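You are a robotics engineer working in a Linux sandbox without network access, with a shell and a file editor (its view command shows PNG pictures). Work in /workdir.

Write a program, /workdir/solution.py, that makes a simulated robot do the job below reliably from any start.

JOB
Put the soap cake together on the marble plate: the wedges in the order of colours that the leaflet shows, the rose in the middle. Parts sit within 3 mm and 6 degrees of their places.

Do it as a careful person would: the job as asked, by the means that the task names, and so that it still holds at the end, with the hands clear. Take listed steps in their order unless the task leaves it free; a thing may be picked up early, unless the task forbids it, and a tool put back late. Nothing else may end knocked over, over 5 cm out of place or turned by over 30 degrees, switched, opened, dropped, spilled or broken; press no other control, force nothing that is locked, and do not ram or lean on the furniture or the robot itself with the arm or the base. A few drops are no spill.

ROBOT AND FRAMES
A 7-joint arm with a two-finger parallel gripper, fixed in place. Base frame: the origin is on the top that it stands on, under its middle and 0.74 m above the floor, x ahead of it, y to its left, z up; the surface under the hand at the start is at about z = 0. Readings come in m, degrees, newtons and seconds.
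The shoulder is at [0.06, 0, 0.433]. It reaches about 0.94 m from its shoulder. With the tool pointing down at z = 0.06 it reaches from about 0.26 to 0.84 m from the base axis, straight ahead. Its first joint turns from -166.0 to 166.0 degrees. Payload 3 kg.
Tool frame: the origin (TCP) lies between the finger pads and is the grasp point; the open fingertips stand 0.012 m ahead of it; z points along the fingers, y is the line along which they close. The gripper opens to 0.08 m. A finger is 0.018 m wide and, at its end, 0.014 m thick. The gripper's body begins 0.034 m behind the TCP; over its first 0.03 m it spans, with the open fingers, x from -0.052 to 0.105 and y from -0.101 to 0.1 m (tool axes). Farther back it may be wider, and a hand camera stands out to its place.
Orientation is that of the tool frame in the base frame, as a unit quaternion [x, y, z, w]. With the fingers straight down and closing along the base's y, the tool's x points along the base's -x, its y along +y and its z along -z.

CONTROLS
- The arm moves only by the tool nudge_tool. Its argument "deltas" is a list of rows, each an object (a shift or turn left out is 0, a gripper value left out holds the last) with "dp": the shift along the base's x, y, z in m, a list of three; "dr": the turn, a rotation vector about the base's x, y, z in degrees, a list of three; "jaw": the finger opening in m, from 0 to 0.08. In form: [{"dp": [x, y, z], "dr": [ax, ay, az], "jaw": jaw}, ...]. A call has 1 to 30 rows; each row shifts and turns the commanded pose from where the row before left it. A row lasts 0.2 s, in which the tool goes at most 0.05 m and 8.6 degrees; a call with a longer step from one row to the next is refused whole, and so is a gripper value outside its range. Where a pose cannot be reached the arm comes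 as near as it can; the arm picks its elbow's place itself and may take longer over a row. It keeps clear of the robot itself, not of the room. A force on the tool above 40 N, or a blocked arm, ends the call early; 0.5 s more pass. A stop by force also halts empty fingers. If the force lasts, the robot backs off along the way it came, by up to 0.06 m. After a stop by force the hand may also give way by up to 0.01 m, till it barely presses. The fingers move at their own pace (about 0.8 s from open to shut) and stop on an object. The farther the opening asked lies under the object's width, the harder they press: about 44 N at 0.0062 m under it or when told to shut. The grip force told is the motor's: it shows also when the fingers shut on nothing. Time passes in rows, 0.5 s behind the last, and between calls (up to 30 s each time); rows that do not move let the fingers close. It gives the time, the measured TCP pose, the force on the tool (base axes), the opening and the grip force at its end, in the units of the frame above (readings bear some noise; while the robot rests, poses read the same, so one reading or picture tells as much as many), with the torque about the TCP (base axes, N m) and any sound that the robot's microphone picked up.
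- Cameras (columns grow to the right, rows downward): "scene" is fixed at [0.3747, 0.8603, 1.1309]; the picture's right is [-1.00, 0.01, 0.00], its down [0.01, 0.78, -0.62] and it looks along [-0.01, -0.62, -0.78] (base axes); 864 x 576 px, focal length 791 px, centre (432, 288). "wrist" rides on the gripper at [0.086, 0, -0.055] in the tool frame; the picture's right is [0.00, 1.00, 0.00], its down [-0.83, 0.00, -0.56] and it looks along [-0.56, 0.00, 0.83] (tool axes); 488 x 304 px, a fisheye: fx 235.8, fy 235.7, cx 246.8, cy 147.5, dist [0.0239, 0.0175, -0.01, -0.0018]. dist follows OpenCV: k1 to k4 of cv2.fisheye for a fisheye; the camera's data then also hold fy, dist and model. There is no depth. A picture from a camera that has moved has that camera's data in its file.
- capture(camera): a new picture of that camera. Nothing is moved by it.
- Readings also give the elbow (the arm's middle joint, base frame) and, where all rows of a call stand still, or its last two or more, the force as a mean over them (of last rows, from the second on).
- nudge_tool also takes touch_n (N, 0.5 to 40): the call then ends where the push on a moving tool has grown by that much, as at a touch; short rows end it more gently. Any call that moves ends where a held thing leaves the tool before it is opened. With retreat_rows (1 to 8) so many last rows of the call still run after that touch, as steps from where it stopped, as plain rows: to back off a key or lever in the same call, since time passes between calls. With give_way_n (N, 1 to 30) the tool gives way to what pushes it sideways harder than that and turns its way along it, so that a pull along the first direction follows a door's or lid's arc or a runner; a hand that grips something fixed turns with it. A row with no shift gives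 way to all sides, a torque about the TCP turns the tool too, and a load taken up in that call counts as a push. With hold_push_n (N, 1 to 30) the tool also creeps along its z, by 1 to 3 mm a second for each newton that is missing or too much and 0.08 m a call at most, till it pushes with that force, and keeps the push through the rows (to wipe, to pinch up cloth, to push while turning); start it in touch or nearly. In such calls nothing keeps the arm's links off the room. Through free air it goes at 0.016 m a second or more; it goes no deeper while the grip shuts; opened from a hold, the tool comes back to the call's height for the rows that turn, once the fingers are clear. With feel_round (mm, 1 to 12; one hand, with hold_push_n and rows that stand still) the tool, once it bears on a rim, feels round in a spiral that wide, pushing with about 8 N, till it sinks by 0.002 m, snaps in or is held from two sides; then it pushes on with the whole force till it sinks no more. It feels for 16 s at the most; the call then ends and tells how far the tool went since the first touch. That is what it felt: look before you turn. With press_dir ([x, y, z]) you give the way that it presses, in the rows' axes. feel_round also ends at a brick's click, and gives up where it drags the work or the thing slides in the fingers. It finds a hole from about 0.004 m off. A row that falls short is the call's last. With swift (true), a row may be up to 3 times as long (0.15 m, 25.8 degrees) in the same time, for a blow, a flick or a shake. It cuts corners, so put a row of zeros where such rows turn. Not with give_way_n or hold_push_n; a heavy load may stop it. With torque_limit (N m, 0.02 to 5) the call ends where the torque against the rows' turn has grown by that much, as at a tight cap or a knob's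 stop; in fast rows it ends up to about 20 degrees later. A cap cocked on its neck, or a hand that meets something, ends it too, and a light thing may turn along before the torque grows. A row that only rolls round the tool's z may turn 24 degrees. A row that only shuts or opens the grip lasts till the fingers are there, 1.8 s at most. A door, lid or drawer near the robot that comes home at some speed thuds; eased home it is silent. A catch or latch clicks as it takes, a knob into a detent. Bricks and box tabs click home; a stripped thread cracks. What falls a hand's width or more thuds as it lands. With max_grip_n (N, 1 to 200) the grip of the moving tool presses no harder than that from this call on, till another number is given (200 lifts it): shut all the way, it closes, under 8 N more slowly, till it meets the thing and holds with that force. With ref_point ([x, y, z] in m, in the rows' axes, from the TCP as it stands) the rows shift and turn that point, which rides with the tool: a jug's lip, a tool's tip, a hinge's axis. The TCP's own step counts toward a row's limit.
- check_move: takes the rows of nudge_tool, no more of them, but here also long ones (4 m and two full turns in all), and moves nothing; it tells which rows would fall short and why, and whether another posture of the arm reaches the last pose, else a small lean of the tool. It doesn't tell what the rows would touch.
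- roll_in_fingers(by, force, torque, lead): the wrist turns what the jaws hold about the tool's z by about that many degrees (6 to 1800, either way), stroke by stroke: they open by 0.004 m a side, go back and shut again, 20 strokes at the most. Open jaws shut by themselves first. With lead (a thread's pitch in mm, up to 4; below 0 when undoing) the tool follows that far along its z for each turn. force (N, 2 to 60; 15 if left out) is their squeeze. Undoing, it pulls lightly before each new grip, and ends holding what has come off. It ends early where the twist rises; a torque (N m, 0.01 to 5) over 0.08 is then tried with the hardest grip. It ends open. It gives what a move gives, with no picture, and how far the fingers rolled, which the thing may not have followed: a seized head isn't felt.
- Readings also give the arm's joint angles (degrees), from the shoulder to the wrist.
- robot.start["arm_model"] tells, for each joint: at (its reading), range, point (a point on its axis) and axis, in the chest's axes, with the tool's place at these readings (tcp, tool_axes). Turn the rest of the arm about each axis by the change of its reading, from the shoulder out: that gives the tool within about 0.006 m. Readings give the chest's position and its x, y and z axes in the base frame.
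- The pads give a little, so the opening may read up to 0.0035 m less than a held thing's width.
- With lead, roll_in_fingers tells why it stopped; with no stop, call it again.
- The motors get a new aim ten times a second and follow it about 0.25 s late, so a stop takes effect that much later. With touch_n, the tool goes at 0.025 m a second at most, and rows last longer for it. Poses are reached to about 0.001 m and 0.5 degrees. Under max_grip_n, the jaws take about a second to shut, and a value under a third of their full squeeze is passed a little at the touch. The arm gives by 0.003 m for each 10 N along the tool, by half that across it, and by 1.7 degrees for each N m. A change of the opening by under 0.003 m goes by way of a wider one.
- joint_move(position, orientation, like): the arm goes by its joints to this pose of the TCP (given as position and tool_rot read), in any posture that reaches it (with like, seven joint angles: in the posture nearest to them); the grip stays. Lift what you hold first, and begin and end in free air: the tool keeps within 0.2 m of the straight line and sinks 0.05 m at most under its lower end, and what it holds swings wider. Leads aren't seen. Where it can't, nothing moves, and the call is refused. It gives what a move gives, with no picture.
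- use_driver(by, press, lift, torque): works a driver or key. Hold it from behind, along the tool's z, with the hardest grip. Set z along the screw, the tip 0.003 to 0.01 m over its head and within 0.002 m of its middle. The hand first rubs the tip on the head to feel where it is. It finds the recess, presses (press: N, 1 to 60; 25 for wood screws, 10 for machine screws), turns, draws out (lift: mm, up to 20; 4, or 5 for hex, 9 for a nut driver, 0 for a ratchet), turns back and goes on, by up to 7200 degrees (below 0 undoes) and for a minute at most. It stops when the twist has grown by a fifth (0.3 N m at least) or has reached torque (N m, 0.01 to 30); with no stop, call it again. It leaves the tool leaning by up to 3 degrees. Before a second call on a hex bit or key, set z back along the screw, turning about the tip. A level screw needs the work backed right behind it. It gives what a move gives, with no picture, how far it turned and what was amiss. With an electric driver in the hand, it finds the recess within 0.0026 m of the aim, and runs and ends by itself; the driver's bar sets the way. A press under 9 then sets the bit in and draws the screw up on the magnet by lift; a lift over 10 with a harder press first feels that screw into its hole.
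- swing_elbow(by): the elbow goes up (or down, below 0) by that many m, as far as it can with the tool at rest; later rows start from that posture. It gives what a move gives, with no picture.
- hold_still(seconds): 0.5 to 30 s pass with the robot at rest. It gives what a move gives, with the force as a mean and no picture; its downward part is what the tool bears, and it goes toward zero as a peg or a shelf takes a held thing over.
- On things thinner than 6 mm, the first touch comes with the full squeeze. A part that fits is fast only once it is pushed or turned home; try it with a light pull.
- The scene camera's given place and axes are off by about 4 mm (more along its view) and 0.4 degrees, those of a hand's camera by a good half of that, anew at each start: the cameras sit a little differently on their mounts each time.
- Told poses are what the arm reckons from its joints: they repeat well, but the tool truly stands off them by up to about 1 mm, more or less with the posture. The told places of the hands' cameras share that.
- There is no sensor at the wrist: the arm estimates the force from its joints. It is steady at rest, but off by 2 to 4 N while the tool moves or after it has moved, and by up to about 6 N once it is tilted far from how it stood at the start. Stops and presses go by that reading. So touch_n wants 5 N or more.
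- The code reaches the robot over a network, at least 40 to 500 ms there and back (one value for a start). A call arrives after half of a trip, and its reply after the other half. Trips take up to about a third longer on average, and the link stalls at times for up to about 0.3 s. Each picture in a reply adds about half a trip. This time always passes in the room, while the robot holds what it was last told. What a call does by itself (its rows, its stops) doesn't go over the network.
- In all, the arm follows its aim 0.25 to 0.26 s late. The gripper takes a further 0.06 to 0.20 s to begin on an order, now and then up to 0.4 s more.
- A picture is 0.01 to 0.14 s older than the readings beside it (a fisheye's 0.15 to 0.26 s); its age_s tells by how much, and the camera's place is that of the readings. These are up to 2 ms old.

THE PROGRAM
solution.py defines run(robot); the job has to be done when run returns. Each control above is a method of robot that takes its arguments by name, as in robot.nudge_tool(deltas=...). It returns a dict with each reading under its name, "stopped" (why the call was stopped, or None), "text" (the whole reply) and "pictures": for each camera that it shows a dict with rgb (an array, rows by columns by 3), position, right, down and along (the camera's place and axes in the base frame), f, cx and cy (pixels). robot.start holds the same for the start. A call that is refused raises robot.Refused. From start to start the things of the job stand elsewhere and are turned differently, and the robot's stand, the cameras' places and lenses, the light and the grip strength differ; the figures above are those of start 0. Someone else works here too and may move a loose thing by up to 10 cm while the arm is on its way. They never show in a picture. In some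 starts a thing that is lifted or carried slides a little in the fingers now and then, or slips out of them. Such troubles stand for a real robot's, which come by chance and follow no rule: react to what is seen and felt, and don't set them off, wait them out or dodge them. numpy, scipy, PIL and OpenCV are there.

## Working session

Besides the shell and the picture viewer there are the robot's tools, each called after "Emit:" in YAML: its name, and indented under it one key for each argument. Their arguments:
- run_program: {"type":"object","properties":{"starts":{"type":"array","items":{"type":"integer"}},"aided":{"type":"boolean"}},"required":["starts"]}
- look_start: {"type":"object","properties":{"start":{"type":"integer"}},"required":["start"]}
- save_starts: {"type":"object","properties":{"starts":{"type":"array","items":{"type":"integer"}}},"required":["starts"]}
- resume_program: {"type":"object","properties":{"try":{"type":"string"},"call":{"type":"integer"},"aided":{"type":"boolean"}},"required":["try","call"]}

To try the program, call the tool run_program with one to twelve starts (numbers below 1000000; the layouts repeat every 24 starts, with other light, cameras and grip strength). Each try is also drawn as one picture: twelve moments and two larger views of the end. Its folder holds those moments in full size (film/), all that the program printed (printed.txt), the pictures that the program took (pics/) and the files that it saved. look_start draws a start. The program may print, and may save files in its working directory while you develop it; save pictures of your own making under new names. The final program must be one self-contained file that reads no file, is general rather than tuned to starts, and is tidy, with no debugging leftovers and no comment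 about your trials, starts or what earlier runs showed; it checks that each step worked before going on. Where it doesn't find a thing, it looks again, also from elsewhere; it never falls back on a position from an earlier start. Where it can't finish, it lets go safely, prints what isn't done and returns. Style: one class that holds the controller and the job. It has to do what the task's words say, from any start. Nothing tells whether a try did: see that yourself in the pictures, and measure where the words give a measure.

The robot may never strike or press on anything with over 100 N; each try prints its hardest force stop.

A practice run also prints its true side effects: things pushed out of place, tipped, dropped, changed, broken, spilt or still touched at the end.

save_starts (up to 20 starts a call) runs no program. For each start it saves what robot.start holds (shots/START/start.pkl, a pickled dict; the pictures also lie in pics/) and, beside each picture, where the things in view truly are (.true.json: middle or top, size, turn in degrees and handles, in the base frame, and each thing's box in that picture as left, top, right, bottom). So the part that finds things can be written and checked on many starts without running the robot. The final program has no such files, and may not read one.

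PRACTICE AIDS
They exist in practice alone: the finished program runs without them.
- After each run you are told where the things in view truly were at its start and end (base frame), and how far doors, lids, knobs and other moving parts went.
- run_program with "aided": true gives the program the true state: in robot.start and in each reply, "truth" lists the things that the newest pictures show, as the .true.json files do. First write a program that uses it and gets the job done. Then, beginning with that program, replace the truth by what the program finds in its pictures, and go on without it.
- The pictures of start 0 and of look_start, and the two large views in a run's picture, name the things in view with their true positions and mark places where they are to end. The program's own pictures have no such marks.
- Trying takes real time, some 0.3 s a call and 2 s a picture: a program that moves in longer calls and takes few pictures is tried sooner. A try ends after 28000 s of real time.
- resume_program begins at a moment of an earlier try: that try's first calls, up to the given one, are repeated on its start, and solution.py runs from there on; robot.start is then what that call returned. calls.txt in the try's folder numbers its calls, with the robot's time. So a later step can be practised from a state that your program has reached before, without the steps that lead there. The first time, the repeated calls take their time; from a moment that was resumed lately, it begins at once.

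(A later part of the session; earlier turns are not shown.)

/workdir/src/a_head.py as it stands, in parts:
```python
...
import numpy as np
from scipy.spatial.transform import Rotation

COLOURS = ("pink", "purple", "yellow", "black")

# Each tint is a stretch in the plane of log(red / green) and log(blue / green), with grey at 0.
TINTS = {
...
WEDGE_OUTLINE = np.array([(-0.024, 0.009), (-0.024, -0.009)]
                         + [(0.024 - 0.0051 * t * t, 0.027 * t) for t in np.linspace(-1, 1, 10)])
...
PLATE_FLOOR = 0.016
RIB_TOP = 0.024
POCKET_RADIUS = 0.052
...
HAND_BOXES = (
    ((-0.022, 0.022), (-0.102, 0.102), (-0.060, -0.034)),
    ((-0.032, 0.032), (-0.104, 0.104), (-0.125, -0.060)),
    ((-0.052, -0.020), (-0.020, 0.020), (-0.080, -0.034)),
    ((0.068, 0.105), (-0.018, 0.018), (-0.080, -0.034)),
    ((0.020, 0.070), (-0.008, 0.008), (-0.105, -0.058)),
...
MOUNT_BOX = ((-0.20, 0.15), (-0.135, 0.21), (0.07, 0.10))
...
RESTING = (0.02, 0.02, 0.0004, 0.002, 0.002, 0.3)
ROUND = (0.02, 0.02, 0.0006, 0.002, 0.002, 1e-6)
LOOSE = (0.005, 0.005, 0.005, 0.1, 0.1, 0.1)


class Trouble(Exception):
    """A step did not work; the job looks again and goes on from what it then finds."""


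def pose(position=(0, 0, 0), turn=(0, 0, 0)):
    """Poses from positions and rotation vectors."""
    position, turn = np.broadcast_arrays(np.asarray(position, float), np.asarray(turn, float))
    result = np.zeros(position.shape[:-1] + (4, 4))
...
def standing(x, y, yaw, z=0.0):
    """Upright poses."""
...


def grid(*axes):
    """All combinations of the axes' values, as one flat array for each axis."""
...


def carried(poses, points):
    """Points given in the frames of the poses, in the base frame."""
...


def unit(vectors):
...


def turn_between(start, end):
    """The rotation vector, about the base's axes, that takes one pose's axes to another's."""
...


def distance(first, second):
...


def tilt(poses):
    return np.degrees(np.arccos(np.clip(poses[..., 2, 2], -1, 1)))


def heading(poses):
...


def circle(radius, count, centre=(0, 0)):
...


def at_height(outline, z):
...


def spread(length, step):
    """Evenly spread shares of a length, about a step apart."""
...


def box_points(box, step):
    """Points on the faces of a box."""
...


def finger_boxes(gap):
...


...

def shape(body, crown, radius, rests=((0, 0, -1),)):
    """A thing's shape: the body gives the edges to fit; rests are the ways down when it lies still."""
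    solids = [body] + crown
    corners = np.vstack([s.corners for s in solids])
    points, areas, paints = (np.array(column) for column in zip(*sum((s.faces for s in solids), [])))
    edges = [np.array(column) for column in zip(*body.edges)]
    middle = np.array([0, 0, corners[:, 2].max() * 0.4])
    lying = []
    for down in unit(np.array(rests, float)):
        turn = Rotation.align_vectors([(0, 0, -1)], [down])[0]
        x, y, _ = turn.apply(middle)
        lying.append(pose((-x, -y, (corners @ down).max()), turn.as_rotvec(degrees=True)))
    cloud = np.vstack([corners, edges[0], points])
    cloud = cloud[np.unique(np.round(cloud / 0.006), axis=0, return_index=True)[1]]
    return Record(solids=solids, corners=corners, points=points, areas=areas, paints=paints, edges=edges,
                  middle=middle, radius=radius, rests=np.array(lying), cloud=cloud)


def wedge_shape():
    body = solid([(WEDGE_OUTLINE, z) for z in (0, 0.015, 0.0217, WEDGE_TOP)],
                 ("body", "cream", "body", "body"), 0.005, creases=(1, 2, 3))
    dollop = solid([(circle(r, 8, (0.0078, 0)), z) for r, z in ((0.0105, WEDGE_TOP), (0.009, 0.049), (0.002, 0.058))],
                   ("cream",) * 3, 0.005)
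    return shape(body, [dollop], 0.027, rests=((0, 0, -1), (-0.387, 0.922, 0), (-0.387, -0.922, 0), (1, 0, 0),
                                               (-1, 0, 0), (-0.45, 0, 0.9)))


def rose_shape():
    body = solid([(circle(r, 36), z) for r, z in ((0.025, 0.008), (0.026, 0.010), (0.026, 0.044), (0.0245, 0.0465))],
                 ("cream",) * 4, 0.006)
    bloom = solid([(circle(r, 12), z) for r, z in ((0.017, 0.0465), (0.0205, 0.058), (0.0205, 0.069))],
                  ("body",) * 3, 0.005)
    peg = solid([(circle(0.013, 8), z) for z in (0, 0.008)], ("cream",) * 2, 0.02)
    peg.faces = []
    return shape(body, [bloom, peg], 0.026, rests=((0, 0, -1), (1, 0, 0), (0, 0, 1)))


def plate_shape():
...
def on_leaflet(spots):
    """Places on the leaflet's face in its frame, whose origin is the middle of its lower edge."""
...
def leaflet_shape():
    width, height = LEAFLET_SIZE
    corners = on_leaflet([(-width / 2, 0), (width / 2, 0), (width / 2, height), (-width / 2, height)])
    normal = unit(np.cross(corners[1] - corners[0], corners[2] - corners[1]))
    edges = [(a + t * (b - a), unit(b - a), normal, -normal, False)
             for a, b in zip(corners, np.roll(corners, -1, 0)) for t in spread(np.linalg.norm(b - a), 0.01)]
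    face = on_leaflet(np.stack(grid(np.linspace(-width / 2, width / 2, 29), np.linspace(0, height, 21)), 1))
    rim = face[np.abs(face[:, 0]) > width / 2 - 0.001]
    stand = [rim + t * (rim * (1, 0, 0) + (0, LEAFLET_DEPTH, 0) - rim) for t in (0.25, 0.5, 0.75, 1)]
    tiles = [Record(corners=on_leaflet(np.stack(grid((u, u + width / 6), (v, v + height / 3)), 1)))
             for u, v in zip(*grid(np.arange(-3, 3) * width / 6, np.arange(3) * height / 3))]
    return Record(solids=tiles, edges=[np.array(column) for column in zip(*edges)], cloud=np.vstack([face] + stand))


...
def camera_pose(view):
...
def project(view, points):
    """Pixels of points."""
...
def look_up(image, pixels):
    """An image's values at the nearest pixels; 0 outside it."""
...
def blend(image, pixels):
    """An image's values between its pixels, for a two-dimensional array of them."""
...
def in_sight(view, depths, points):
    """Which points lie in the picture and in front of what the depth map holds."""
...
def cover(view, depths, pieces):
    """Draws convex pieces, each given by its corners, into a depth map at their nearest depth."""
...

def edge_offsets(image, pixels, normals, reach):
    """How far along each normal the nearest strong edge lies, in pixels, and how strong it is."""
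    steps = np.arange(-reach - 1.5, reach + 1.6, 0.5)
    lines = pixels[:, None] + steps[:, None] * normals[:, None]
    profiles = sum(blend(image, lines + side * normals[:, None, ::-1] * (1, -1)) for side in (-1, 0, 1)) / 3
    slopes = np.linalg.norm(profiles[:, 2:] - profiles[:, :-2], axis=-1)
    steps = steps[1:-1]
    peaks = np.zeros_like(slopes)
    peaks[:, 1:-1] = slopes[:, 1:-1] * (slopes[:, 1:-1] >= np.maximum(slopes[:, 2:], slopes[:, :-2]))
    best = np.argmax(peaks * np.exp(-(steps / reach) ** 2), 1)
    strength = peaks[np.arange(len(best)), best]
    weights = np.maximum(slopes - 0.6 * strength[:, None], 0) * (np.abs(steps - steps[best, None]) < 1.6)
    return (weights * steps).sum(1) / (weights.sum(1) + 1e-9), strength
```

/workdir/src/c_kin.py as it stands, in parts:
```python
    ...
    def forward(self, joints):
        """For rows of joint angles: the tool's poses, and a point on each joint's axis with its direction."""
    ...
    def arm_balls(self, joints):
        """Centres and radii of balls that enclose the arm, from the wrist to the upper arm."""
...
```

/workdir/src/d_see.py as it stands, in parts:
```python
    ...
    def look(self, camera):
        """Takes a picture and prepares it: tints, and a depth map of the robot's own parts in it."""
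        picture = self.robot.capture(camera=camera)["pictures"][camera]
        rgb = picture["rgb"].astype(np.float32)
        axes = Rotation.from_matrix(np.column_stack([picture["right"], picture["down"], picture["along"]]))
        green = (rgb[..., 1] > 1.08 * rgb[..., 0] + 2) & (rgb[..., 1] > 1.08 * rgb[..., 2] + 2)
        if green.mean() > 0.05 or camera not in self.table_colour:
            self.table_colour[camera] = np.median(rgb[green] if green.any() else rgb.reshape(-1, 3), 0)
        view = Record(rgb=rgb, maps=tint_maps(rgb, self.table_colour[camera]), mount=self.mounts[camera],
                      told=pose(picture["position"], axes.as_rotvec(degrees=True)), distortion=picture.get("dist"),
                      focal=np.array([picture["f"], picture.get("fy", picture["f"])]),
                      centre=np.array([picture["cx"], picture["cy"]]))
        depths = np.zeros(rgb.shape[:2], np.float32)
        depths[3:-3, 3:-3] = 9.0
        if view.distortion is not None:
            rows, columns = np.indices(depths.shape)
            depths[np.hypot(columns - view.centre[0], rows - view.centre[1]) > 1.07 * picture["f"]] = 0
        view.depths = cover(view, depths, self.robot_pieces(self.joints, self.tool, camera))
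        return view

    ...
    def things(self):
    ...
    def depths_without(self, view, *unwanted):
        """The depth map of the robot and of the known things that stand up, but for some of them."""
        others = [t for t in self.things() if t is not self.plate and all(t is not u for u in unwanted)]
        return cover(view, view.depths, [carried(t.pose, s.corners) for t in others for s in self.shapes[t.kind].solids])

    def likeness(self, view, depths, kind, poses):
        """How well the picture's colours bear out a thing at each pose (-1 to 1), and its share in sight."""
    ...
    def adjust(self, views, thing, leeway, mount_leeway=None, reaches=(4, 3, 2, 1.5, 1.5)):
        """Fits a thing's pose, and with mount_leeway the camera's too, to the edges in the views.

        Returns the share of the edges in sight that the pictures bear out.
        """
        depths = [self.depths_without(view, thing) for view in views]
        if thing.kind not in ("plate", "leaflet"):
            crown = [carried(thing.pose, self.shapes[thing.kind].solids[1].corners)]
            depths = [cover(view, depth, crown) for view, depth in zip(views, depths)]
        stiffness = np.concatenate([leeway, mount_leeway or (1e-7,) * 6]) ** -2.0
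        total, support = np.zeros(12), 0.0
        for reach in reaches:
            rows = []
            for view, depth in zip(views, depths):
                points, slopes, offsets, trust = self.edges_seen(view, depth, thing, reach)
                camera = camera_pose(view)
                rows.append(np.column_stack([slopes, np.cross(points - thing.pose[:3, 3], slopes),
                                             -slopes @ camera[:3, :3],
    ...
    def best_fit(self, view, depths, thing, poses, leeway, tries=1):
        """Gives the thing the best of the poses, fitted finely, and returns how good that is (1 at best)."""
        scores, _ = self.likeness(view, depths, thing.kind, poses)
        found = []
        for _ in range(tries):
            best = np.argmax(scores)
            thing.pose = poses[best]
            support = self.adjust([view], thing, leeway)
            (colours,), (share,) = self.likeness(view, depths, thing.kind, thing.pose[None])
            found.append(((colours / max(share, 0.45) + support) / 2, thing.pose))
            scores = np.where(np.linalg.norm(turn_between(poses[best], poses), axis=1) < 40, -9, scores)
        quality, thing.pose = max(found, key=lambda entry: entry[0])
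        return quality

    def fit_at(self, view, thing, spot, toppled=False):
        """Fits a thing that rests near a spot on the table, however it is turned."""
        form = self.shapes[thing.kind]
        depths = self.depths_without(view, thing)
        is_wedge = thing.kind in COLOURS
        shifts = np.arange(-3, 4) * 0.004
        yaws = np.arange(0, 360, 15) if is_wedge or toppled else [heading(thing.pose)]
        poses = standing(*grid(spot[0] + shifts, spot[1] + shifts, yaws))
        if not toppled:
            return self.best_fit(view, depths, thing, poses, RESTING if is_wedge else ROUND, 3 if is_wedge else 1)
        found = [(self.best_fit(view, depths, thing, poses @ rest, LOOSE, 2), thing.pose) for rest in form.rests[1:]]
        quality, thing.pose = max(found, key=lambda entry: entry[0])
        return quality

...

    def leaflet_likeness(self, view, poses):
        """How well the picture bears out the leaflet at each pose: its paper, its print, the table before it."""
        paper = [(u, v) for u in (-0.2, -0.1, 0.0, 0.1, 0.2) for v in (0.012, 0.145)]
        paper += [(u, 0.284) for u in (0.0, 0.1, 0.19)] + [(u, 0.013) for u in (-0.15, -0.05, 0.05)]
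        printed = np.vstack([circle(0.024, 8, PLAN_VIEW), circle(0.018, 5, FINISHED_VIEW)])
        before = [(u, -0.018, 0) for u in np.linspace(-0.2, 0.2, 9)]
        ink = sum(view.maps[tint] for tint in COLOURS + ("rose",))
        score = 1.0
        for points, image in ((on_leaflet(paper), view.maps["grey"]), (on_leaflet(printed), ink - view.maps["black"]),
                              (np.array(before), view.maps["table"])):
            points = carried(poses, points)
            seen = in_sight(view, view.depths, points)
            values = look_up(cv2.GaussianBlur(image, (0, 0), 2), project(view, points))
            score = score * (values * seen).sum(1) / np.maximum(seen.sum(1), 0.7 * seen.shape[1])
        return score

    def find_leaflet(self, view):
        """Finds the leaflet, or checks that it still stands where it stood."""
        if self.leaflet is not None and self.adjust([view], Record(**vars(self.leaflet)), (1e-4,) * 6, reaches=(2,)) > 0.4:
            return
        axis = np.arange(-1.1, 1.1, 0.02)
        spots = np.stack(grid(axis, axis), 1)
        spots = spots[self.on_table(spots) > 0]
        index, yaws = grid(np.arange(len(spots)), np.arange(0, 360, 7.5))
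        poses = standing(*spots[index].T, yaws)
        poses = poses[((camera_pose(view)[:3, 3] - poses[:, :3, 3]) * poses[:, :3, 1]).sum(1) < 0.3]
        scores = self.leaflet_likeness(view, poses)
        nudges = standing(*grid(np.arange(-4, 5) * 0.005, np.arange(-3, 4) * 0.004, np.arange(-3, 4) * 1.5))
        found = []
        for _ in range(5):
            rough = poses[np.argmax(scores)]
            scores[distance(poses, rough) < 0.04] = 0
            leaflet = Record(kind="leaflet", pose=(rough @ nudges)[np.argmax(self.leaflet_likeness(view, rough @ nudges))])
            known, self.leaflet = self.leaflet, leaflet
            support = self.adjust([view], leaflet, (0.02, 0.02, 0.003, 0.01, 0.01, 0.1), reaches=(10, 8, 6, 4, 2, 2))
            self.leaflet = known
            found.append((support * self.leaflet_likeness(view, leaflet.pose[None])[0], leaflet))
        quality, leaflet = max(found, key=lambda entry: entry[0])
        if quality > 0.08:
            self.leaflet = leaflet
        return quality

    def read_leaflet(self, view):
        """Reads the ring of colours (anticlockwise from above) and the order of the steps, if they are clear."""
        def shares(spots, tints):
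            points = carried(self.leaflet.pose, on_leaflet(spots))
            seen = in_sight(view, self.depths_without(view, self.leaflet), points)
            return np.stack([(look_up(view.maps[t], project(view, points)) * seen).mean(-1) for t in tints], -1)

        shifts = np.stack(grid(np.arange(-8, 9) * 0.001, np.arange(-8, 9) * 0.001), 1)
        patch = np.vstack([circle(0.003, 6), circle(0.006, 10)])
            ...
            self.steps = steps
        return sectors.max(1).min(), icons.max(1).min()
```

View /workdir/v/a.png

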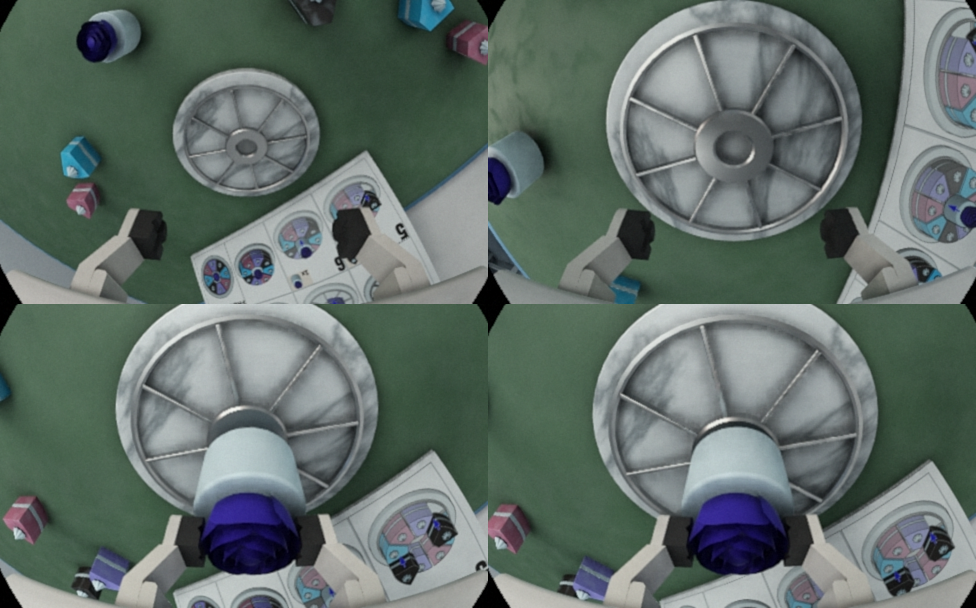

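```bash
cd /workdir; python3 - <<'EOF'
import re
s=open('src/a_head.py').read()
s=s.replace("from scipy.spatial.transform import Rotation\n","from scipy.spatial import ConvexHull\nfrom scipy.spatial.transform import Rotation\n")
s=s.replace('''COLOURS = ("pink", "purple", "yellow", "black")
''','''COLOURS = ("pink", "purple", "yellow", "black")
COUNTS = dict({colour: 2 for colour in COLOURS}, rose=1)
''')
s=s.replace('''LOOSE = (0.005, 0.005, 0.005, 0.1, 0.1, 0.1)
''','''LOOSE = (0.005, 0.005, 0.005, 0.1, 0.1, 0.1)
FIXED = (1e-6,) * 6

# Handling.
GRIP_FORCE = 15.0
TOUCH_FORCE = 10.0
FINGER_ROOM = 0.006
HOVER_HEIGHT = 0.095
CLUTTER_HEIGHT = 0.075
''')
# exact depth layers
s=s.replace('''def edge_offsets(''','''def pixel_rays(view):
    """The direction in which each pixel looks, in the camera's axes."""
    rows, columns = np.indices(view.rgb.shape[:2])
    flat = (np.dstack([columns, rows]) - view.centre) / view.focal
    off_axis = np.linalg.norm(flat, axis=-1, keepdims=True)
    angle = np.arctan(off_axis)
    if view.distortion is not None:
        angles = np.linspace(0, 1.4, 100)
        angle = np.interp(off_axis, angles * np.polyval([*view.distortion[::-1], 1], angles * angles), angles)
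    return np.dstack([unit(flat) * np.sin(angle), np.cos(angle)]).astype(np.float32)


def depth_map(view, pieces):
    """The depth map of convex pieces, found ray by ray."""
    camera = camera_pose(view)
    depths = np.full(view.rgb.shape[:2], 9.0, np.float32)
    for corners in pieces:
        inside = cover(view, np.full_like(depths, 9.0), [corners]) < 9
        corners = (corners - camera[:3, 3]) @ camera[:3, :3]
        planes = ConvexHull(corners).equations
        planes = np.unique(planes[planes[:, 3] > 0].round(6), axis=0).astype(np.float32)
        entries = planes[:, 3] / np.maximum(-view.rays[inside] @ planes[:, :3].T, 1e-6)
        farthest = np.linalg.norm(corners, axis=1).max()
        depths[inside] = np.minimum(depths[inside], np.minimum(entries.max(1, initial=0), farthest))
    return depths


def edge_offsets(''')
s=s.replace('''    tiles = [Record(corners=on_leaflet(np.stack(grid((u, u + width / 6), (v, v + height / 3)), 1)))
             for u, v in zip(*grid(np.arange(-3, 3) * width / 6, np.arange(3) * height / 3))]
''','''    tiles = [on_leaflet(np.stack(grid((u, u + width / 6), (v, v + height / 3)), 1))
             for u, v in zip(*grid(np.arange(-3, 3) * width / 6, np.arange(3) * height / 3))]
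    tiles = [Record(corners=np.vstack([tile, tile - 0.003 * normal])) for tile in tiles]
''')
s=s.replace('''def wedge_shape():''','''def grips_across(outline, heights, square=()):
    """Ways to close the fingers across a prism: the tool's poses in its frame, the openings, the costs.

    A grip costs more the more the prism would slide out of it or twist in it. The square ones, at
    the given angles and through the middle, serve to set the part into its seat.
    """
    rim = np.vstack([a + np.outer(spread(np.linalg.norm(b - a), 0.0004), b - a)
                     for a, b in zip(outline, np.roll(outline, -1, 0))])
    tips, levels = grid(np.arange(-180, 180, 10), heights)
    poses, openings, costs, fitting = [], [], [], []
    for angle, offset in zip(*grid(np.arange(0, 360, 7.5), np.arange(-4, 5) * 0.004)):
        frame = standing(0, 0, angle - 90) @ pose(turn=(0, 180, 0))
        across, along = (rim @ frame[:2, :2] - (offset, 0)).T
        on_pad, near_pad = np.abs(across) < 0.008, np.abs(across) < 0.012
        low, high = along[on_pad].min(), along[on_pad].max()
        slide = max(along[near_pad].max() - high, low - along[near_pad].min()) / 0.004
        first, second = (across[on_pad & (np.abs(along - end) < 0.0003)] for end in (low, high))
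        twist = max(first.min() - second.max(), second.min() - first.max(), 0) / (high - low)
        opening = 2 * (np.abs(along - (low + high) / 2).max() + FINGER_ROOM)
        if slide < 0.5 and twist < 0.35 and opening < 0.08:
            poses.append(frame @ pose(np.outer(levels, (0, 0, -1)) + (offset, (low + high) / 2, 0), np.outer(tips, (0, 1, 0))))
            openings.append(np.full(len(tips), opening))
            costs.append(2 * slide + 2 * twist + 30 * abs(offset) + 20 * np.abs(levels - heights[0]))
            fitting.append((tips == 0) & (levels >= heights[0]) & (offset == 0) & (angle in square))
    return [np.concatenate(column) for column in (poses, openings, costs, fitting)]


def wedge_shape():''')
s=s.replace("def shape(body, crown, radius, rests=((0, 0, -1),)):","def shape(body, crown, radius, grips=(), rests=((0, 0, -1),)):")
s=s.replace("middle=middle, radius=radius, rests=np.array(lying), cloud=cloud)","middle=middle, radius=radius, rests=np.array(lying), cloud=cloud,\n                  grips=[np.concatenate(column) for column in zip(*grips)])")
s=s.replace('''    return shape(body, [dollop], 0.027, rests=((0, 0, -1), (-0.387, 0.922, 0), (-0.387, -0.922, 0), (1, 0, 0),
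                                               (-1, 0, 0), (-0.45, 0, 0.9)))''','''    grips = [grips_across(WEDGE_OUTLINE, (0.032, 0.041, 0.022, 0.012), square=(0, 180))]
    return shape(body, [dollop], 0.027, grips,
                 ((0, 0, -1), (-0.387, 0.922, 0), (-0.387, -0.922, 0), (1, 0, 0), (-1, 0, 0), (-0.45, 0, 0.9)))''')
s=s.replace('''    return shape(body, [bloom, peg], 0.026, rests=((0, 0, -1), (1, 0, 0), (0, 0, 1)))''','''    grips = [grips_across(circle(0.0205, 48), (0.062,), square=range(0, 360, 15)),
             grips_across(circle(0.026, 48), (0.044, 0.034, 0.024))]
    return shape(body, [bloom, peg], 0.026, grips, ((0, 0, -1), (1, 0, 0), (0, 0, 1)))''')
s=s.replace('''def tilt(poses):''','''def angle_between(first, second):
    return np.linalg.norm(turn_between(first, second), axis=-1)


def shifted(poses, by):
    """Poses moved along the base's axes."""
    return pose(by) @ poses


def approach(tools):
    """The way from above the clutter down to each pose of the tool, midway between its z and the plumb line."""
    way = tools[..., :3, 2] - (0, 0, 1)
    way = way - tools[..., :3, 1] * (way * tools[..., :3, 1]).sum(-1, keepdims=True)
    return way * HOVER_HEIGHT / np.maximum(-way[..., 2:], 0.5)


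def tilt(poses):''')
open('src/a_head.py','w').write(s)
EOF
cat > src/b_class.py <<'EOF'


class SoapCake:
    """The controller and the job."""

    def __init__(self, robot):
        self.robot = robot
        self.model = robot.start["arm_model"]
        self.chest = np.array(robot.start["chest position"])
        self.shoulder = self.chest + self.model["point"][0]
        self.limits = np.array(self.model["range"])
        self.mounts = {"scene": Record(pose=np.eye(4)), "wrist": Record(pose=np.eye(4))}
        wedge = wedge_shape()
        self.shapes = dict({colour: wedge for colour in COLOURS},
                           rose=rose_shape(), plate=plate_shape(), leaflet=leaflet_shape())
        self.seats = np.concatenate([standing(0, 0, np.arange(8) * 45.0) @ pose((POCKET_RADIUS, 0, PLATE_FLOOR)),
                                     [pose((0, 0, PLATE_FLOOR))]])
        self.table_colour = {}
        self.table = None
        self.leaflet = None
        self.plate = None
        self.parts = []
        self.held = None
        self.ring = None
        self.steps = None
        self.phantoms = []
        self.failures = []
        self.inspected = False
        self.note(robot.start)

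    def note(self, reply):
        """Keeps the readings of a reply."""
        self.tool = pose(reply["position"], Rotation.from_quat(reply["tool_rot"]).as_rotvec(degrees=True))
        self.joints = np.array(reply["joint angles"])
        self.gap = reply["finger_gap"]
        if self.held is not None:
            self.held.pose = self.tool @ self.held.in_hand
        return reply
EOF
cat >> src/c_kin.py <<'EOF'

    def solve(self, tools, seeds):
        """Joint angles near the seeds that bring the tool to the poses, and which of them get it there."""
        joints = np.array(seeds, float)
        low, high = self.limits[:, 0] + 5, self.limits[:, 1] - 5
        for _ in range(50):
            reached, points, axes = self.forward(joints)
            miss = np.hstack([tools[:, :3, 3] - reached[:, :3, 3], 0.2 * np.radians(turn_between(reached, tools))])
            if np.abs(miss).max() < 1e-4:
                break
            freedom = np.clip(np.minimum(joints - low, high - joints) / 15, 0.1, 1)[..., None]
            slopes = np.concatenate([np.cross(axes, reached[:, None, :3, 3] - points), 0.2 * axes], 2) * freedom
            normal = np.swapaxes(slopes, 1, 2) @ slopes + 5e-5 * np.eye(6)
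            step = np.degrees(freedom * slopes @ np.linalg.solve(normal, miss[..., None]))[..., 0]
            joints = np.clip(joints + step / np.maximum(1, np.abs(step).max(1, keepdims=True) / 20), low, high)
        return joints, np.linalg.norm(miss, axis=1) < 7e-4

    def reach_left(self, tools):
        """How much farther the arm could stretch at each pose of the tool."""
        bent = np.zeros((30, 7))
        bent[:, 3] = np.linspace(self.limits[3, 0], 60, 30)
        frames, points, _ = self.forward(bent)
        length = np.linalg.norm(points[:, 4] - self.shoulder, axis=1).max()
        wrist = (points[0, 4] - frames[0, :3, 3]) @ frames[0, :3, :3]
        shoulder = np.einsum("ni,nij->nj", self.shoulder - tools[:, :3, 3], tools[:, :3, :3])
        return length - np.hypot(np.hypot(*shoulder[:, :2].T) - np.hypot(*wrist[:2]), shoulder[:, 2] - wrist[2])

    def azimuth(self, poses):
        return np.degrees(np.arctan2(poses[..., 1, 3] - self.shoulder[1], poses[..., 0, 3] - self.shoulder[0]))

    # ------------------------------------------------------------------ keeping clear

    def obstacles(self, *unwanted):
        """What the robot must not touch: points with the room to leave round them, and walls."""
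        clouds = [(box_points(MOUNT_BOX, 0.015), 0.006)]
        clouds += [(at_height(circle(radius, 20, (x, y)), z), 0.008)
                   for x, y, radius, low, high in COLUMNS for z in np.arange(low, high, 0.025)]
        own = sum(len(points) for points, _ in clouds[:-int((COLUMNS[-1][4] - COLUMNS[-1][3]) / 0.025)])
        clouds += [(carried(t.pose, self.shapes[t.kind].cloud), 0.012 if t is self.leaflet else 0.002)
                   for t in self.things() if t is not self.held and all(t is not u for u in unwanted)]
        inward, offsets = self.table_sides()
        behind = inward @ self.leaflet.pose[:2, 1] < -0.8 if self.leaflet is not None else np.zeros(len(inward), bool)
        return Record(points=np.vstack([points for points, _ in clouds]), own=own,
                      room=np.concatenate([np.full(len(points), room) for points, room in clouds]),
                      walls=inward[behind], wall_offsets=offsets[behind] - 0.01)

    def hand_room(self, tools, gaps, obstacles, floor=0.003, load=None):
        """The room that is left round the hand, and round a box that it carries, at each pose of the tool."""
        gaps = np.broadcast_to(gaps, len(tools))
        boxes = list(HAND_BOXES) + ([] if load is None else [load])
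        corners = carried(tools, np.vstack([box_points(box, 1) for box in boxes + finger_boxes(gaps.max())]))
        room = corners[..., 2].min(1) - floor
        room = np.minimum(room, (corners[..., :2] @ obstacles.walls.T - obstacles.wall_offsets).min((1, 2), initial=1))
        which, near = np.nonzero(cdist(tools[:, :3, 3] - 0.05 * tools[:, :3, 2], obstacles.points) < 0.16)
        local = np.einsum("ni,nij->nj", obstacles.points[near] - tools[which, :3, 3], tools[which, :3, :3])
        beside = np.column_stack([local[:, 0], np.abs(local[:, 1]) - gaps[which] / 2, local[:, 2]])
        left = np.full(len(local), 1.0)
        for points, group in ((local, boxes), (beside, finger_boxes(0)[:2])):
            for box in np.array(group):
                left = np.minimum(left, np.maximum(box[:, 0] - points, points - box[:, 1]).max(1))
        np.minimum.at(room, which, left - obstacles.room[near])
        return room

    def arm_room(self, joints, obstacles):
        """The room that is left round the arm in each posture."""
        centres, radii = self.arm_balls(joints)
        left = (cdist(centres.reshape(-1, 3), obstacles.points) - obstacles.room).reshape(*centres.shape[:2], -1)
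        left[:, -5:, :obstacles.own] = 1
        walls = (centres[..., :2] @ obstacles.walls.T - obstacles.wall_offsets).min(2, initial=1)
        room = (np.minimum(np.minimum(left.min(2), walls), centres[..., 2] - 0.005) - radii).min(1)
        elbow = centres[:, -4, :2]
        return np.minimum(room, np.maximum(self.on_table(elbow) - 0.05, 0.2 - np.linalg.norm(elbow - self.shoulder[:2], axis=1)))
EOF
sed -i 's/^from scipy.spatial.transform import Rotation/from scipy.spatial.distance import cdist\nfrom scipy.spatial.transform import Rotation/' src/a_head.py
python3 - <<'EOF'
s=open('/workdir/src/d_see.py').read()
s=s.replace('''                      centre=np.array([picture["cx"], picture["cy"]]))
''','''                      centre=np.array([picture["cx"], picture["cy"]]), close=camera == "wrist", layers={})
        view.rays = pixel_rays(view)
''')
s=s.replace('''        """The depth map of the robot and of the known things that stand up, but for some of them."""
        others = [t for t in self.things() if t is not self.plate and all(t is not u for u in unwanted)]
        return cover(view, view.depths, [carried(t.pose, s.corners) for t in others for s in self.shapes[t.kind].solids])
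''','''        """The depth map of the robot and of the known things, but for some of them."""
        depths = view.depths
        for thing in self.things():
            if all(thing is not other for other in unwanted):
                key = thing.pose.tobytes()
                if key not in view.layers:
                    view.layers[key] = depth_map(view, [carried(thing.pose, s.corners) for s in self.shapes[thing.kind].solids])
                depths = np.minimum(depths, view.layers[key])
        return depths
''')
s=s.replace('''            depths = [cover(view, depth, crown) for view, depth in zip(views, depths)]''','''            depths = [np.minimum(depth, depth_map(view, crown)) for view, depth in zip(views, depths)]''')
s=s.replace("mount_leeway or (1e-7,) * 6","mount_leeway or FIXED")
s=s.replace("np.linalg.norm(turn_between(poses[best], poses), axis=1) < 40","angle_between(poses[best], poses) < 40")
a=s.index("    def fit_at("); b=s.index("    def leaflet_likeness(")
s=s[:a]+'''    def fit_at(self, view, thing, spot):
        """Fits a thing that lies near a spot, on the table or on the plate, upright or else toppled."""
        form = self.shapes[thing.kind]
        depths = self.depths_without(view, thing)
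        shifts = np.arange(-3, 4) * 0.004
        eye = camera_pose(view)[:3, 3]
        raised = thing.kind != "plate" and self.over_plate(spot, 0.03)
        found = []
        for rest in form.rests:
            upright = tilt(rest) < 1
            turns = np.arange(0, 360, 15) if thing.kind in COLOURS or not upright else [heading(thing.pose)]
            for z in (0.0, 0.02, 0.04, 0.06) if raised else (0.0,):
                x, y = spot + (eye[:2] - spot) * z / (eye[2] - 0.03)
                poses = standing(*grid(x + shifts, y + shifts, turns), z) @ rest
                leeway = self.leeway(thing.kind, poses[0])
                found.append((self.best_fit(view, depths, thing, poses, leeway, min(2, len(turns))), thing.pose))
            quality, thing.pose = max(found, key=lambda entry: entry[0])
            if quality > 0.72 or not self.dropped:
                break
        return quality

    def over_plate(self, spot, margin=0.0):
        return self.plate is not None and np.linalg.norm(spot[:2] - self.plate.pose[:2, 3]) < 0.096 + margin

    @staticmethod
    def leeway(kind, at):
        """How far a fit may move a thing: one that stands on the table stays on it."""
        if tilt(at) > 3 or at[2, 3] > 0.005:
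            return LOOSE
        return RESTING if kind in COLOURS else ROUND

    def likely_spots(self, view, kind, count):
        """Spots where the picture has an unexplained patch of a thing's colour and size, best first."""
        centre, span = (self.tool[:2, 3], WRIST_RANGE) if view.close else (self.shoulder[:2], 1.0)
        cell = 0.004
        axis = np.arange(-span, span, cell)
        spots = np.stack(np.meshgrid(centre[0] + axis, centre[1] + axis, indexing="ij"), -1)
        height = {"plate": 0.01, "rose": 0.06}.get(kind, 0.028)
        points = np.dstack([spots, np.full(spots.shape[:2], height)])
        seen = in_sight(view, self.depths_without(view, *(self.parts if kind == "plate" else ())), points)
        patch = (look_up(view.maps[kind], project(view, points)) * seen).astype(np.float32)
        radius = self.shapes[kind].radius / cell
        score = cv2.GaussianBlur(patch, (0, 0), 0.55 * radius) - 0.7 * cv2.GaussianBlur(patch, (0, 0), 1.1 * radius)
        score[~self.in_range(view, points) | (np.linalg.norm(spots - self.shoulder[:2], axis=-1) > 1.0)] = 0
        score[self.on_table(spots) < (0.08 if kind == "plate" else 0.01)] = 0
        found = []
        while len(found) < count and score.max() > 0.1:
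            found.append(spots[np.unravel_index(np.argmax(score), score.shape)])
            score[np.linalg.norm(spots - found[-1], axis=-1) < 1.3 * radius * cell] = 0
        return found

    @staticmethod
    def in_range(view, points):
        return np.linalg.norm(points - camera_pose(view)[:3, 3], axis=-1) < (WRIST_RANGE if view.close else 9)

    def find_table(self, view):
        """Adds what the picture shows of the table top, which is known as the convex hull of its green."""
        axis = np.arange(-1.2, 1.2, 0.01)
        spots = np.stack(np.meshgrid(axis, axis), -1)
        points = np.dstack([spots, 0 * spots[..., 0]])
        green = (look_up(view.maps["table"], project(view, points)) > 0.7) & self.in_range(view, points)
        green &= in_sight(view, view.depths, points)
        green = cv2.morphologyEx(green.astype(np.uint8), cv2.MORPH_OPEN, np.ones((5, 5), np.uint8))
        count, labels, stats, _ = cv2.connectedComponentsWithStats(green)
        seen = [] if self.table is None else [self.table]
        if count > 1:
            seen.append(spots[labels == 1 + np.argmax(stats[1:, cv2.CC_STAT_AREA])])
        if not seen:
            raise Trouble("the table is not in view")
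        self.table = cv2.convexHull(np.vstack(seen).astype(np.float32))[:, 0].astype(float)

    def table_sides(self):
        """The inward normals of the table top's sides, and the sides' offsets along them."""
        inward = unit(np.roll(self.table, -1, 0) - self.table)[:, ::-1] * (-1, 1)
        return inward, (self.table * inward).sum(1)

    def on_table(self, spots):
        """How far inside the table top the spots lie."""
        inward, offsets = self.table_sides()
        return (spots @ inward.T - offsets).min(-1)

'''+s[b:]
a=s.index("    def find_leaflet("); b=s.index("    def read_leaflet(")
s=s[:a]+'''    def find_leaflet(self, view):
        """Finds the leaflet, unless it still stands where it stood."""
        known = self.leaflet
        if known is not None:
            stood = known.pose
            if self.adjust([view], known, (0.001,) * 6, reaches=(3, 2)) > 0.4:
                return
            known.pose = stood
        axis = np.arange(-1.1, 1.1, 0.02)
        spots = np.stack(grid(axis, axis), 1)
        spots = spots[self.on_table(spots) > 0]
        index, yaws = grid(np.arange(len(spots)), np.arange(0, 360, 7.5))
        poses = standing(*spots[index].T, yaws)
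        poses = poses[((camera_pose(view)[:3, 3] - poses[:, :3, 3]) * poses[:, :3, 1]).sum(1) < 0.3]
        scores = self.leaflet_likeness(view, poses)
        nudges = standing(*grid(np.arange(-4, 5) * 0.005, np.arange(-3, 4) * 0.004, np.arange(-3, 4) * 1.5))
        leaflet = self.leaflet = Record(kind="leaflet", pose=None)
        found = []
        for _ in range(12):
            rough = poses[np.argmax(scores)]
            scores[distance(poses, rough) < 0.04] = 0
            leaflet.pose = (rough @ nudges)[np.argmax(self.leaflet_likeness(view, rough @ nudges))]
            support = self.adjust([view], leaflet, (0.02, 0.02, 0.003, 0.01, 0.01, 0.1), reaches=(10, 8, 6, 4, 2, 2))
            found.append((support * self.leaflet_likeness(view, leaflet.pose[None])[0], leaflet.pose))
        quality, leaflet.pose = max(found, key=lambda entry: entry[0])
        if quality < 0.28:
            self.leaflet = known

'''+s[b:]
s=s.replace("        return sectors.max(1).min(), icons.max(1).min()\n","")
s+='''
    def turn_plate_to_ribs(self, view):
        """Finds how the plate is turned from the bright lines of its ribs, if enough of them are in sight."""
        turns = np.arange(-22.5, 22.5, 0.25)
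        radii, angles = grid(np.arange(0.032, 0.075, 0.002), np.arange(22.5, 360, 45))
        angles = np.radians(angles + turns[:, None])
        out, side = (np.stack([np.cos(angles + a), np.sin(angles + a), 0 * angles], -1) for a in (0, np.pi / 2))
        crest, left, right = (carried(self.plate.pose, radii[:, None] * out + shift * side + (0, 0, RIB_TOP - 0.0005))
                              for shift in (0, 0.0022, -0.0022))
        depths = self.depths_without(view, self.plate)
        seen = in_sight(view, depths, left) & in_sight(view, depths, right)
        grey = np.log(view.rgb.mean(2) + 6)
        crest, left, right = (blend(grey, project(view, points)) for points in (crest, left, right))
        ridge = (np.clip(crest - np.maximum(left, right), -0.1, 0.2) * seen).mean(1)
        ridge = sum(np.roll(ridge, step) for step in (-2, -1, 0, 1, 2)) / 5
        best = np.argmax(ridge)
        if seen[best].mean() > 0.2 and ridge[best] - np.median(ridge) > 0.05 * seen[best].mean():
            self.plate.pose = self.plate.pose @ standing(0, 0, turns[best])
            self.plate.turn_known = True

    # ------------------------------------------------------------------ keeping track of things

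    def follow(self, view, thing):
        """Fits a known thing anew where it was. Returns False if the picture shows that it is gone."""
        was = thing.pose
        depths = self.depths_without(view, thing)
        (colours,), (share,) = self.likeness(view, depths, thing.kind, was[None])
        thing.in_view = False
        if share < 0.3 or not self.in_range(view, was[:3, 3]):
            return True
        if thing is not self.plate and thing.seat is not None:
            return colours / share > -0.1
        shifts = np.arange(-3, 4) * (0.002 if thing.measured else 0.004)
        x, y, turns = grid(shifts, shifts, (-12, -6, 0, 6, 12) if thing.kind in COLOURS else (0,))
        poses = standing(x + was[0, 3], y + was[1, 3], turns) @ shifted(was, was[:3, 3] * (-1, -1, 0))
        quality = self.best_fit(view, depths, thing, poses, self.leeway(thing.kind, was))
        if quality < 0.65 and thing is not self.plate:
            near = thing.pose
            anew = self.fit_at(view, thing, self.middle(thing.kind, was)[:2])
            quality, thing.pose = max((quality, near), (anew, thing.pose), key=lambda entry: entry[0])
        thing.in_view = quality > (0.55 if view.close else 0.45)
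        if thing.in_view and (view.close or not thing.measured or distance(was, thing.pose) > 0.012):
            thing.measured = view.close
        else:
            thing.pose = was
        return thing.in_view or share < 0.6 and colours / share > -0.5

    def middle(self, kind, at):
        return carried(at, self.shapes[kind].middle[None])[..., 0, :]

    def follow_plate(self, view):
        """Brings the plate up to date, and with it the parts that sit in it."""
        plate = self.plate
        if plate is None or not self.follow(view, plate):
            was = np.eye(4) if plate is None else plate.pose
            self.plate, found = None, []
            others, self.parts = self.parts, [part for part in self.parts if part.seat is None]
            for spot in self.likely_spots(view, "plate", 3):
                guess = Record(kind="plate", pose=was, measured=view.close, in_view=True, turn_known=False)
                found.append((self.fit_at(view, guess, spot), guess))
            quality, guess = max(found, key=lambda entry: entry[0], default=(0, None))
            self.plate, self.parts = guess if quality > 0.6 else plate, others
            if self.plate is None:
                return
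        if view.close and self.plate.in_view:
            self.turn_plate_to_ribs(view)
        for part in self.parts:
            if part.seat is not None:
                part.pose = self.plate.pose @ self.seats[part.seat]

    def find_parts(self, view, kinds):
        """Adds parts that the picture shows and that are not known to be there, the clearest first."""
        guesses = []
        for kind in kinds:
            for spot in self.likely_spots(view, kind, 4):
                guess = Record(kind=kind, pose=np.eye(4), seat=None, measured=view.close, in_view=True)
                guesses.append((self.fit_at(view, guess, spot), guess))
        for quality, guess in sorted(guesses, key=lambda entry: -entry[0]):
            middle = self.middle(guess.kind, guess.pose)
            taken = [self.middle(part.kind, part.pose) for part in self.parts] + ([] if view.close else self.phantoms)
            if quality < (0.65 if view.close else 0.52) or any(np.linalg.norm(middle - t) < 0.035 for t in taken):
                continue
            same = [part for part in self.parts if part.kind == guess.kind]
            if len(same) >= COUNTS[guess.kind]:
                stale = [part for part in same if not part.in_view and part.seat is None and part is not self.held]
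                if not stale or quality < 0.72:
                    continue
                self.forget(min(stale, key=lambda part: distance(part.pose, guess.pose)))
            self.parts.append(guess)

    def forget(self, gone):
        self.parts = [part for part in self.parts if part is not gone]

    def missing(self):
        return [kind for kind, count in COUNTS.items() if sum(part.kind == kind for part in self.parts) < count]

    def update(self, view):
        """Brings all that is known of the table and the things on it up to date with a picture."""
        self.find_table(view)
        if not view.close:
            self.find_leaflet(view)
        if self.leaflet is not None and (self.ring is None or self.steps is None):
            self.read_leaflet(view)
        self.follow_plate(view)
        eye = camera_pose(view)
        for part in sorted(self.parts, key=lambda part: distance(part.pose, eye)):
            if part is not self.held and not self.follow(view, part):
                self.forget(part)
                if view.close and not part.measured:
                    self.phantoms.append(self.middle(part.kind, part.pose))
        self.find_parts(view, list(COUNTS) if view.close else self.missing())
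        for part in self.parts:
            if view.close and part.in_view and part.seat is None and part is not self.held:
                self.find_seat(part)

    def find_seat(self, part):
        """Notes the seat that a part sits in, if it does."""
        if self.plate is None or not self.plate.in_view:
            return
        for seat in range(8) if part.kind in COLOURS else (8,):
            place = self.plate.pose @ self.seats[seat]
            x, y, z = part.pose[:3, 3] - place[:3, 3]
            turn = angle_between(place, part.pose) if part.kind in COLOURS else tilt(part.pose)
            if np.hypot(x, y) < 0.003 and abs(z) < 0.004 and turn < 6:
                part.seat, part.pose = seat, place

    def fit_held(self, view):
        """Finds how the held part sits in the fingers; it may have slid or swung between them."""
        part = self.held
        depths = self.depths_without(view, part)
        was = part.pose
        quality = self.best_fit(view, depths, part, was[None], SNUG)
        if quality < 0.7:
            steps = np.arange(-5, 6) * 0.004
            x, z, swing = grid(steps, steps, np.arange(-40, 41, 8))
            slides = pose(np.stack([x, 0 * x, z], 1), np.outer(swing, (0, 1, 0)))
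            near = part.pose
            anew = self.best_fit(view, depths, part, self.tool @ slides @ part.in_hand, LOOSE, 2)
            quality, part.pose = max((quality, near), (anew, part.pose), key=lambda entry: entry[0])
        if quality < 0.45:
            part.pose = was
        part.in_view = quality >= 0.45
        part.in_hand = np.linalg.inv(self.tool) @ part.pose

    def survey(self):
        """Looks over the table with the scene camera."""
        self.update(self.look("scene"))

    def inspect(self):
        """Looks closely, with the wrist camera."""
        view = self.look("wrist")
        if self.held is not None:
            self.fit_held(view)
        self.update(view)
        self.inspected = True
        return view
'''
open('/workdir/src/d_see.py','w').write(s)
s=open('/workdir/src/a_head.py').read()
s=s.replace("FIXED = (1e-6,) * 6\n","SNUG = (0.002, 0.002, 0.002, 0.03, 0.03, 0.03)\nFIXED = (1e-6,) * 6\nWRIST_RANGE = 0.42\n")
open('/workdir/src/a_head.py','w').write(s)
s=open('/workdir/src/b_class.py').read()
s=s.replace("        self.inspected = False\n","        self.dropped = False\n        self.inspected = False\n")
open('/workdir/src/b_class.py','w').write(s)
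EOF
cat > src/e_plan.py <<'EOF'

    # ------------------------------------------------------------------ planning

    def feasible(self, tools, gaps, costs, obstacles):
        """Yields, cheapest first, a plan for each pose of the tool that can be approached from above."""
        gaps = np.broadcast_to(gaps, len(tools))
        hovers = shifted(tools, -approach(tools))
        left = self.reach_left(tools)
        costs = costs + np.minimum(distance(hovers, self.tool), 0.2) + angle_between(hovers, self.tool) / 600
        costs = costs + 40 * np.maximum(0.012 - left, 0) - 0.3 * self.hovering(hovers)
        for failure in self.failures:
            costs = costs + 0.6 * ((distance(tools, failure) < 0.025) & (angle_between(failure, tools) < 25))
        order = np.argsort(costs)
        order = order[left[order] > 0.002]
        for batch in np.array_split(order, [8, *range(40, len(order), 120)]):
            for share in (0, 0.12, 0.25, 0.45, 0.7, 1):
                if len(batch):
                    poses = shifted(tools[batch], -share * approach(tools[batch]))
                    batch = batch[self.hand_room(poses, gaps[batch], obstacles) > 0]
            for few in (batch[i:i + 8] for i in range(0, len(batch), 8)):
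                for index, joints in zip(few, self.postures(tools[few], hovers[few], obstacles)):
                    if joints is not None:
                        yield Record(index=index, tool=tools[index], hover=hovers[index], gap=gaps[index], joints=joints)

    def hovering(self, hovers):
        return (distance(hovers, self.tool) < 0.02) & (angle_between(hovers, self.tool) < 10)

    def postures(self, tools, hovers, obstacles):
        """For each pose, the best posture to hover in and come down from; None where there is none."""
        seeds = np.array([(-80 * side, 30 + 20 * abs(side), 65 * side, 110 + 40 * abs(side), -55 * side, 50, roll)
                          for side in (0, 1, -1) for roll in (-160, -45, 70)] + [self.joints], float)
        count = len(seeds)
        seeds = np.tile(seeds, (len(tools), 1, 1))
        seeds[:, :-1, 0] += self.azimuth(tools)[:, None]
        low, good = self.solve(np.repeat(tools, count, 0), seeds.reshape(-1, 7))
        high, also = self.solve(np.repeat(hovers, count, 0), low)
        good &= also & (np.abs(high - low).max(1) < 50)
        if good.any():
            good[good] = np.minimum(self.arm_room(low[good], obstacles), self.arm_room(high[good], obstacles)) > 0
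        slack = np.minimum(np.minimum(low, high) - self.limits[:, 0], self.limits[:, 1] - np.maximum(low, high))
        costs = np.abs(high[:, [2, 4]]).sum(1) + 5 * np.maximum(20 - slack, 0).sum(1) + 0.3 * np.abs(high - self.joints).max(1)
        costs = np.where(good, costs, np.inf).reshape(-1, count)
        return [joints[np.argmin(cost)] if np.isfinite(cost.min()) else None
                for joints, cost in zip(high.reshape(-1, count, 7), costs)]

    def seat_plans(self, part, in_hand, gap, seats):
        """Plans to set a part that is held in this way into one of the seats."""
        turns = (0,) if part.kind in COLOURS else range(0, 360, 20)
        seats, turns = grid(seats, turns)
        places = self.seats[seats] @ standing(0, 0, turns)
        tools = self.plate.pose @ places @ np.linalg.inv(in_hand)
        if tilt(tools[0]) > 165:
            for plan in self.feasible(tools, gap, np.zeros(len(tools)), self.obstacles(part, self.plate)):
                plan.seat, plan.place = seats[plan.index], places[plan.index]
                yield plan

    def aside_plans(self, part, in_hand, gap):
        """Plans to set a part that is held in this way down on a free spot, as upright as it can be."""
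        form = self.shapes[part.kind]
        obstacles = self.obstacles(part)
        spots = np.stack(grid(np.arange(-0.8, 0.8, 0.03), np.arange(-0.8, 0.8, 0.03)), 1)
        spots = spots[(np.abs(np.linalg.norm(spots - self.shoulder[:2], axis=1) - 0.5) < 0.2) & (self.on_table(spots) > 0.07)]
        free = cdist(spots, obstacles.points[:, :2]).min(1)
        costs = (8 * np.maximum(0.13 - free, 0) + 2 * np.abs(np.linalg.norm(spots - self.shoulder[:2], axis=1) - 0.5)
                 + 0.3 * np.linalg.norm(spots - part.pose[:2, 3], axis=1))
        best = np.argsort(costs)[:25]
        best = best[free[best] > 0.055]
        rests, prices = self.resting_ways(part, in_hand, gap)
        spot, turns, rest = grid(best, np.arange(0, 360, 30), np.arange(len(rests)))
        if len(spot):
            tools = standing(*spots[spot].T, turns) @ rests[rest] @ np.linalg.inv(in_hand)
            outward = (tools[:, :2, 2] * unit(spots[spot] - self.shoulder[:2])).sum(1)
            for plan in self.feasible(tools, gap, costs[spot] + prices[rest] - 0.5 * outward, obstacles):
                plan.seat = None
                yield plan

    def resting_ways(self, part, in_hand, gap):
        """The poses, with their costs, in which a held part can be left without the hand meeting the table."""
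        form = self.shapes[part.kind]
        hand = np.vstack([box_points(box, 1) for box in list(HAND_BOXES) + finger_boxes(gap)])
        rests, costs = [], []
        for rest in form.rests:
            if tilt(rest) < 1 or tilt(rest) < tilt(part.pose) - 40:
                leans = unit(np.cross((rest @ np.linalg.inv(in_hand))[:3, 2], (0, 0, -1)))
                for lean in (0, 6, 12) if part.kind in COLOURS else (0, 6):
                    leaning = pose(turn=lean * leans) @ rest
                    leaning[2, 3] -= carried(leaning, form.corners)[:, 2].min()
                    if carried(leaning @ np.linalg.inv(in_hand), hand)[:, 2].min() > 0.004:
                        rests.append(leaning)
                        costs.append(lean / 10 + tilt(rest) / 20)
                        break
        return np.array(rests), np.array(costs)

    def grasp_plan(self, parts, seats=None):
        """The best plan to take one of the parts so that it can go into one of the seats, or else aside."""
        for part in sorted(parts, key=lambda part: distance(part.pose, self.tool)):
            grips, gaps, costs, fitting = self.shapes[part.kind].grips
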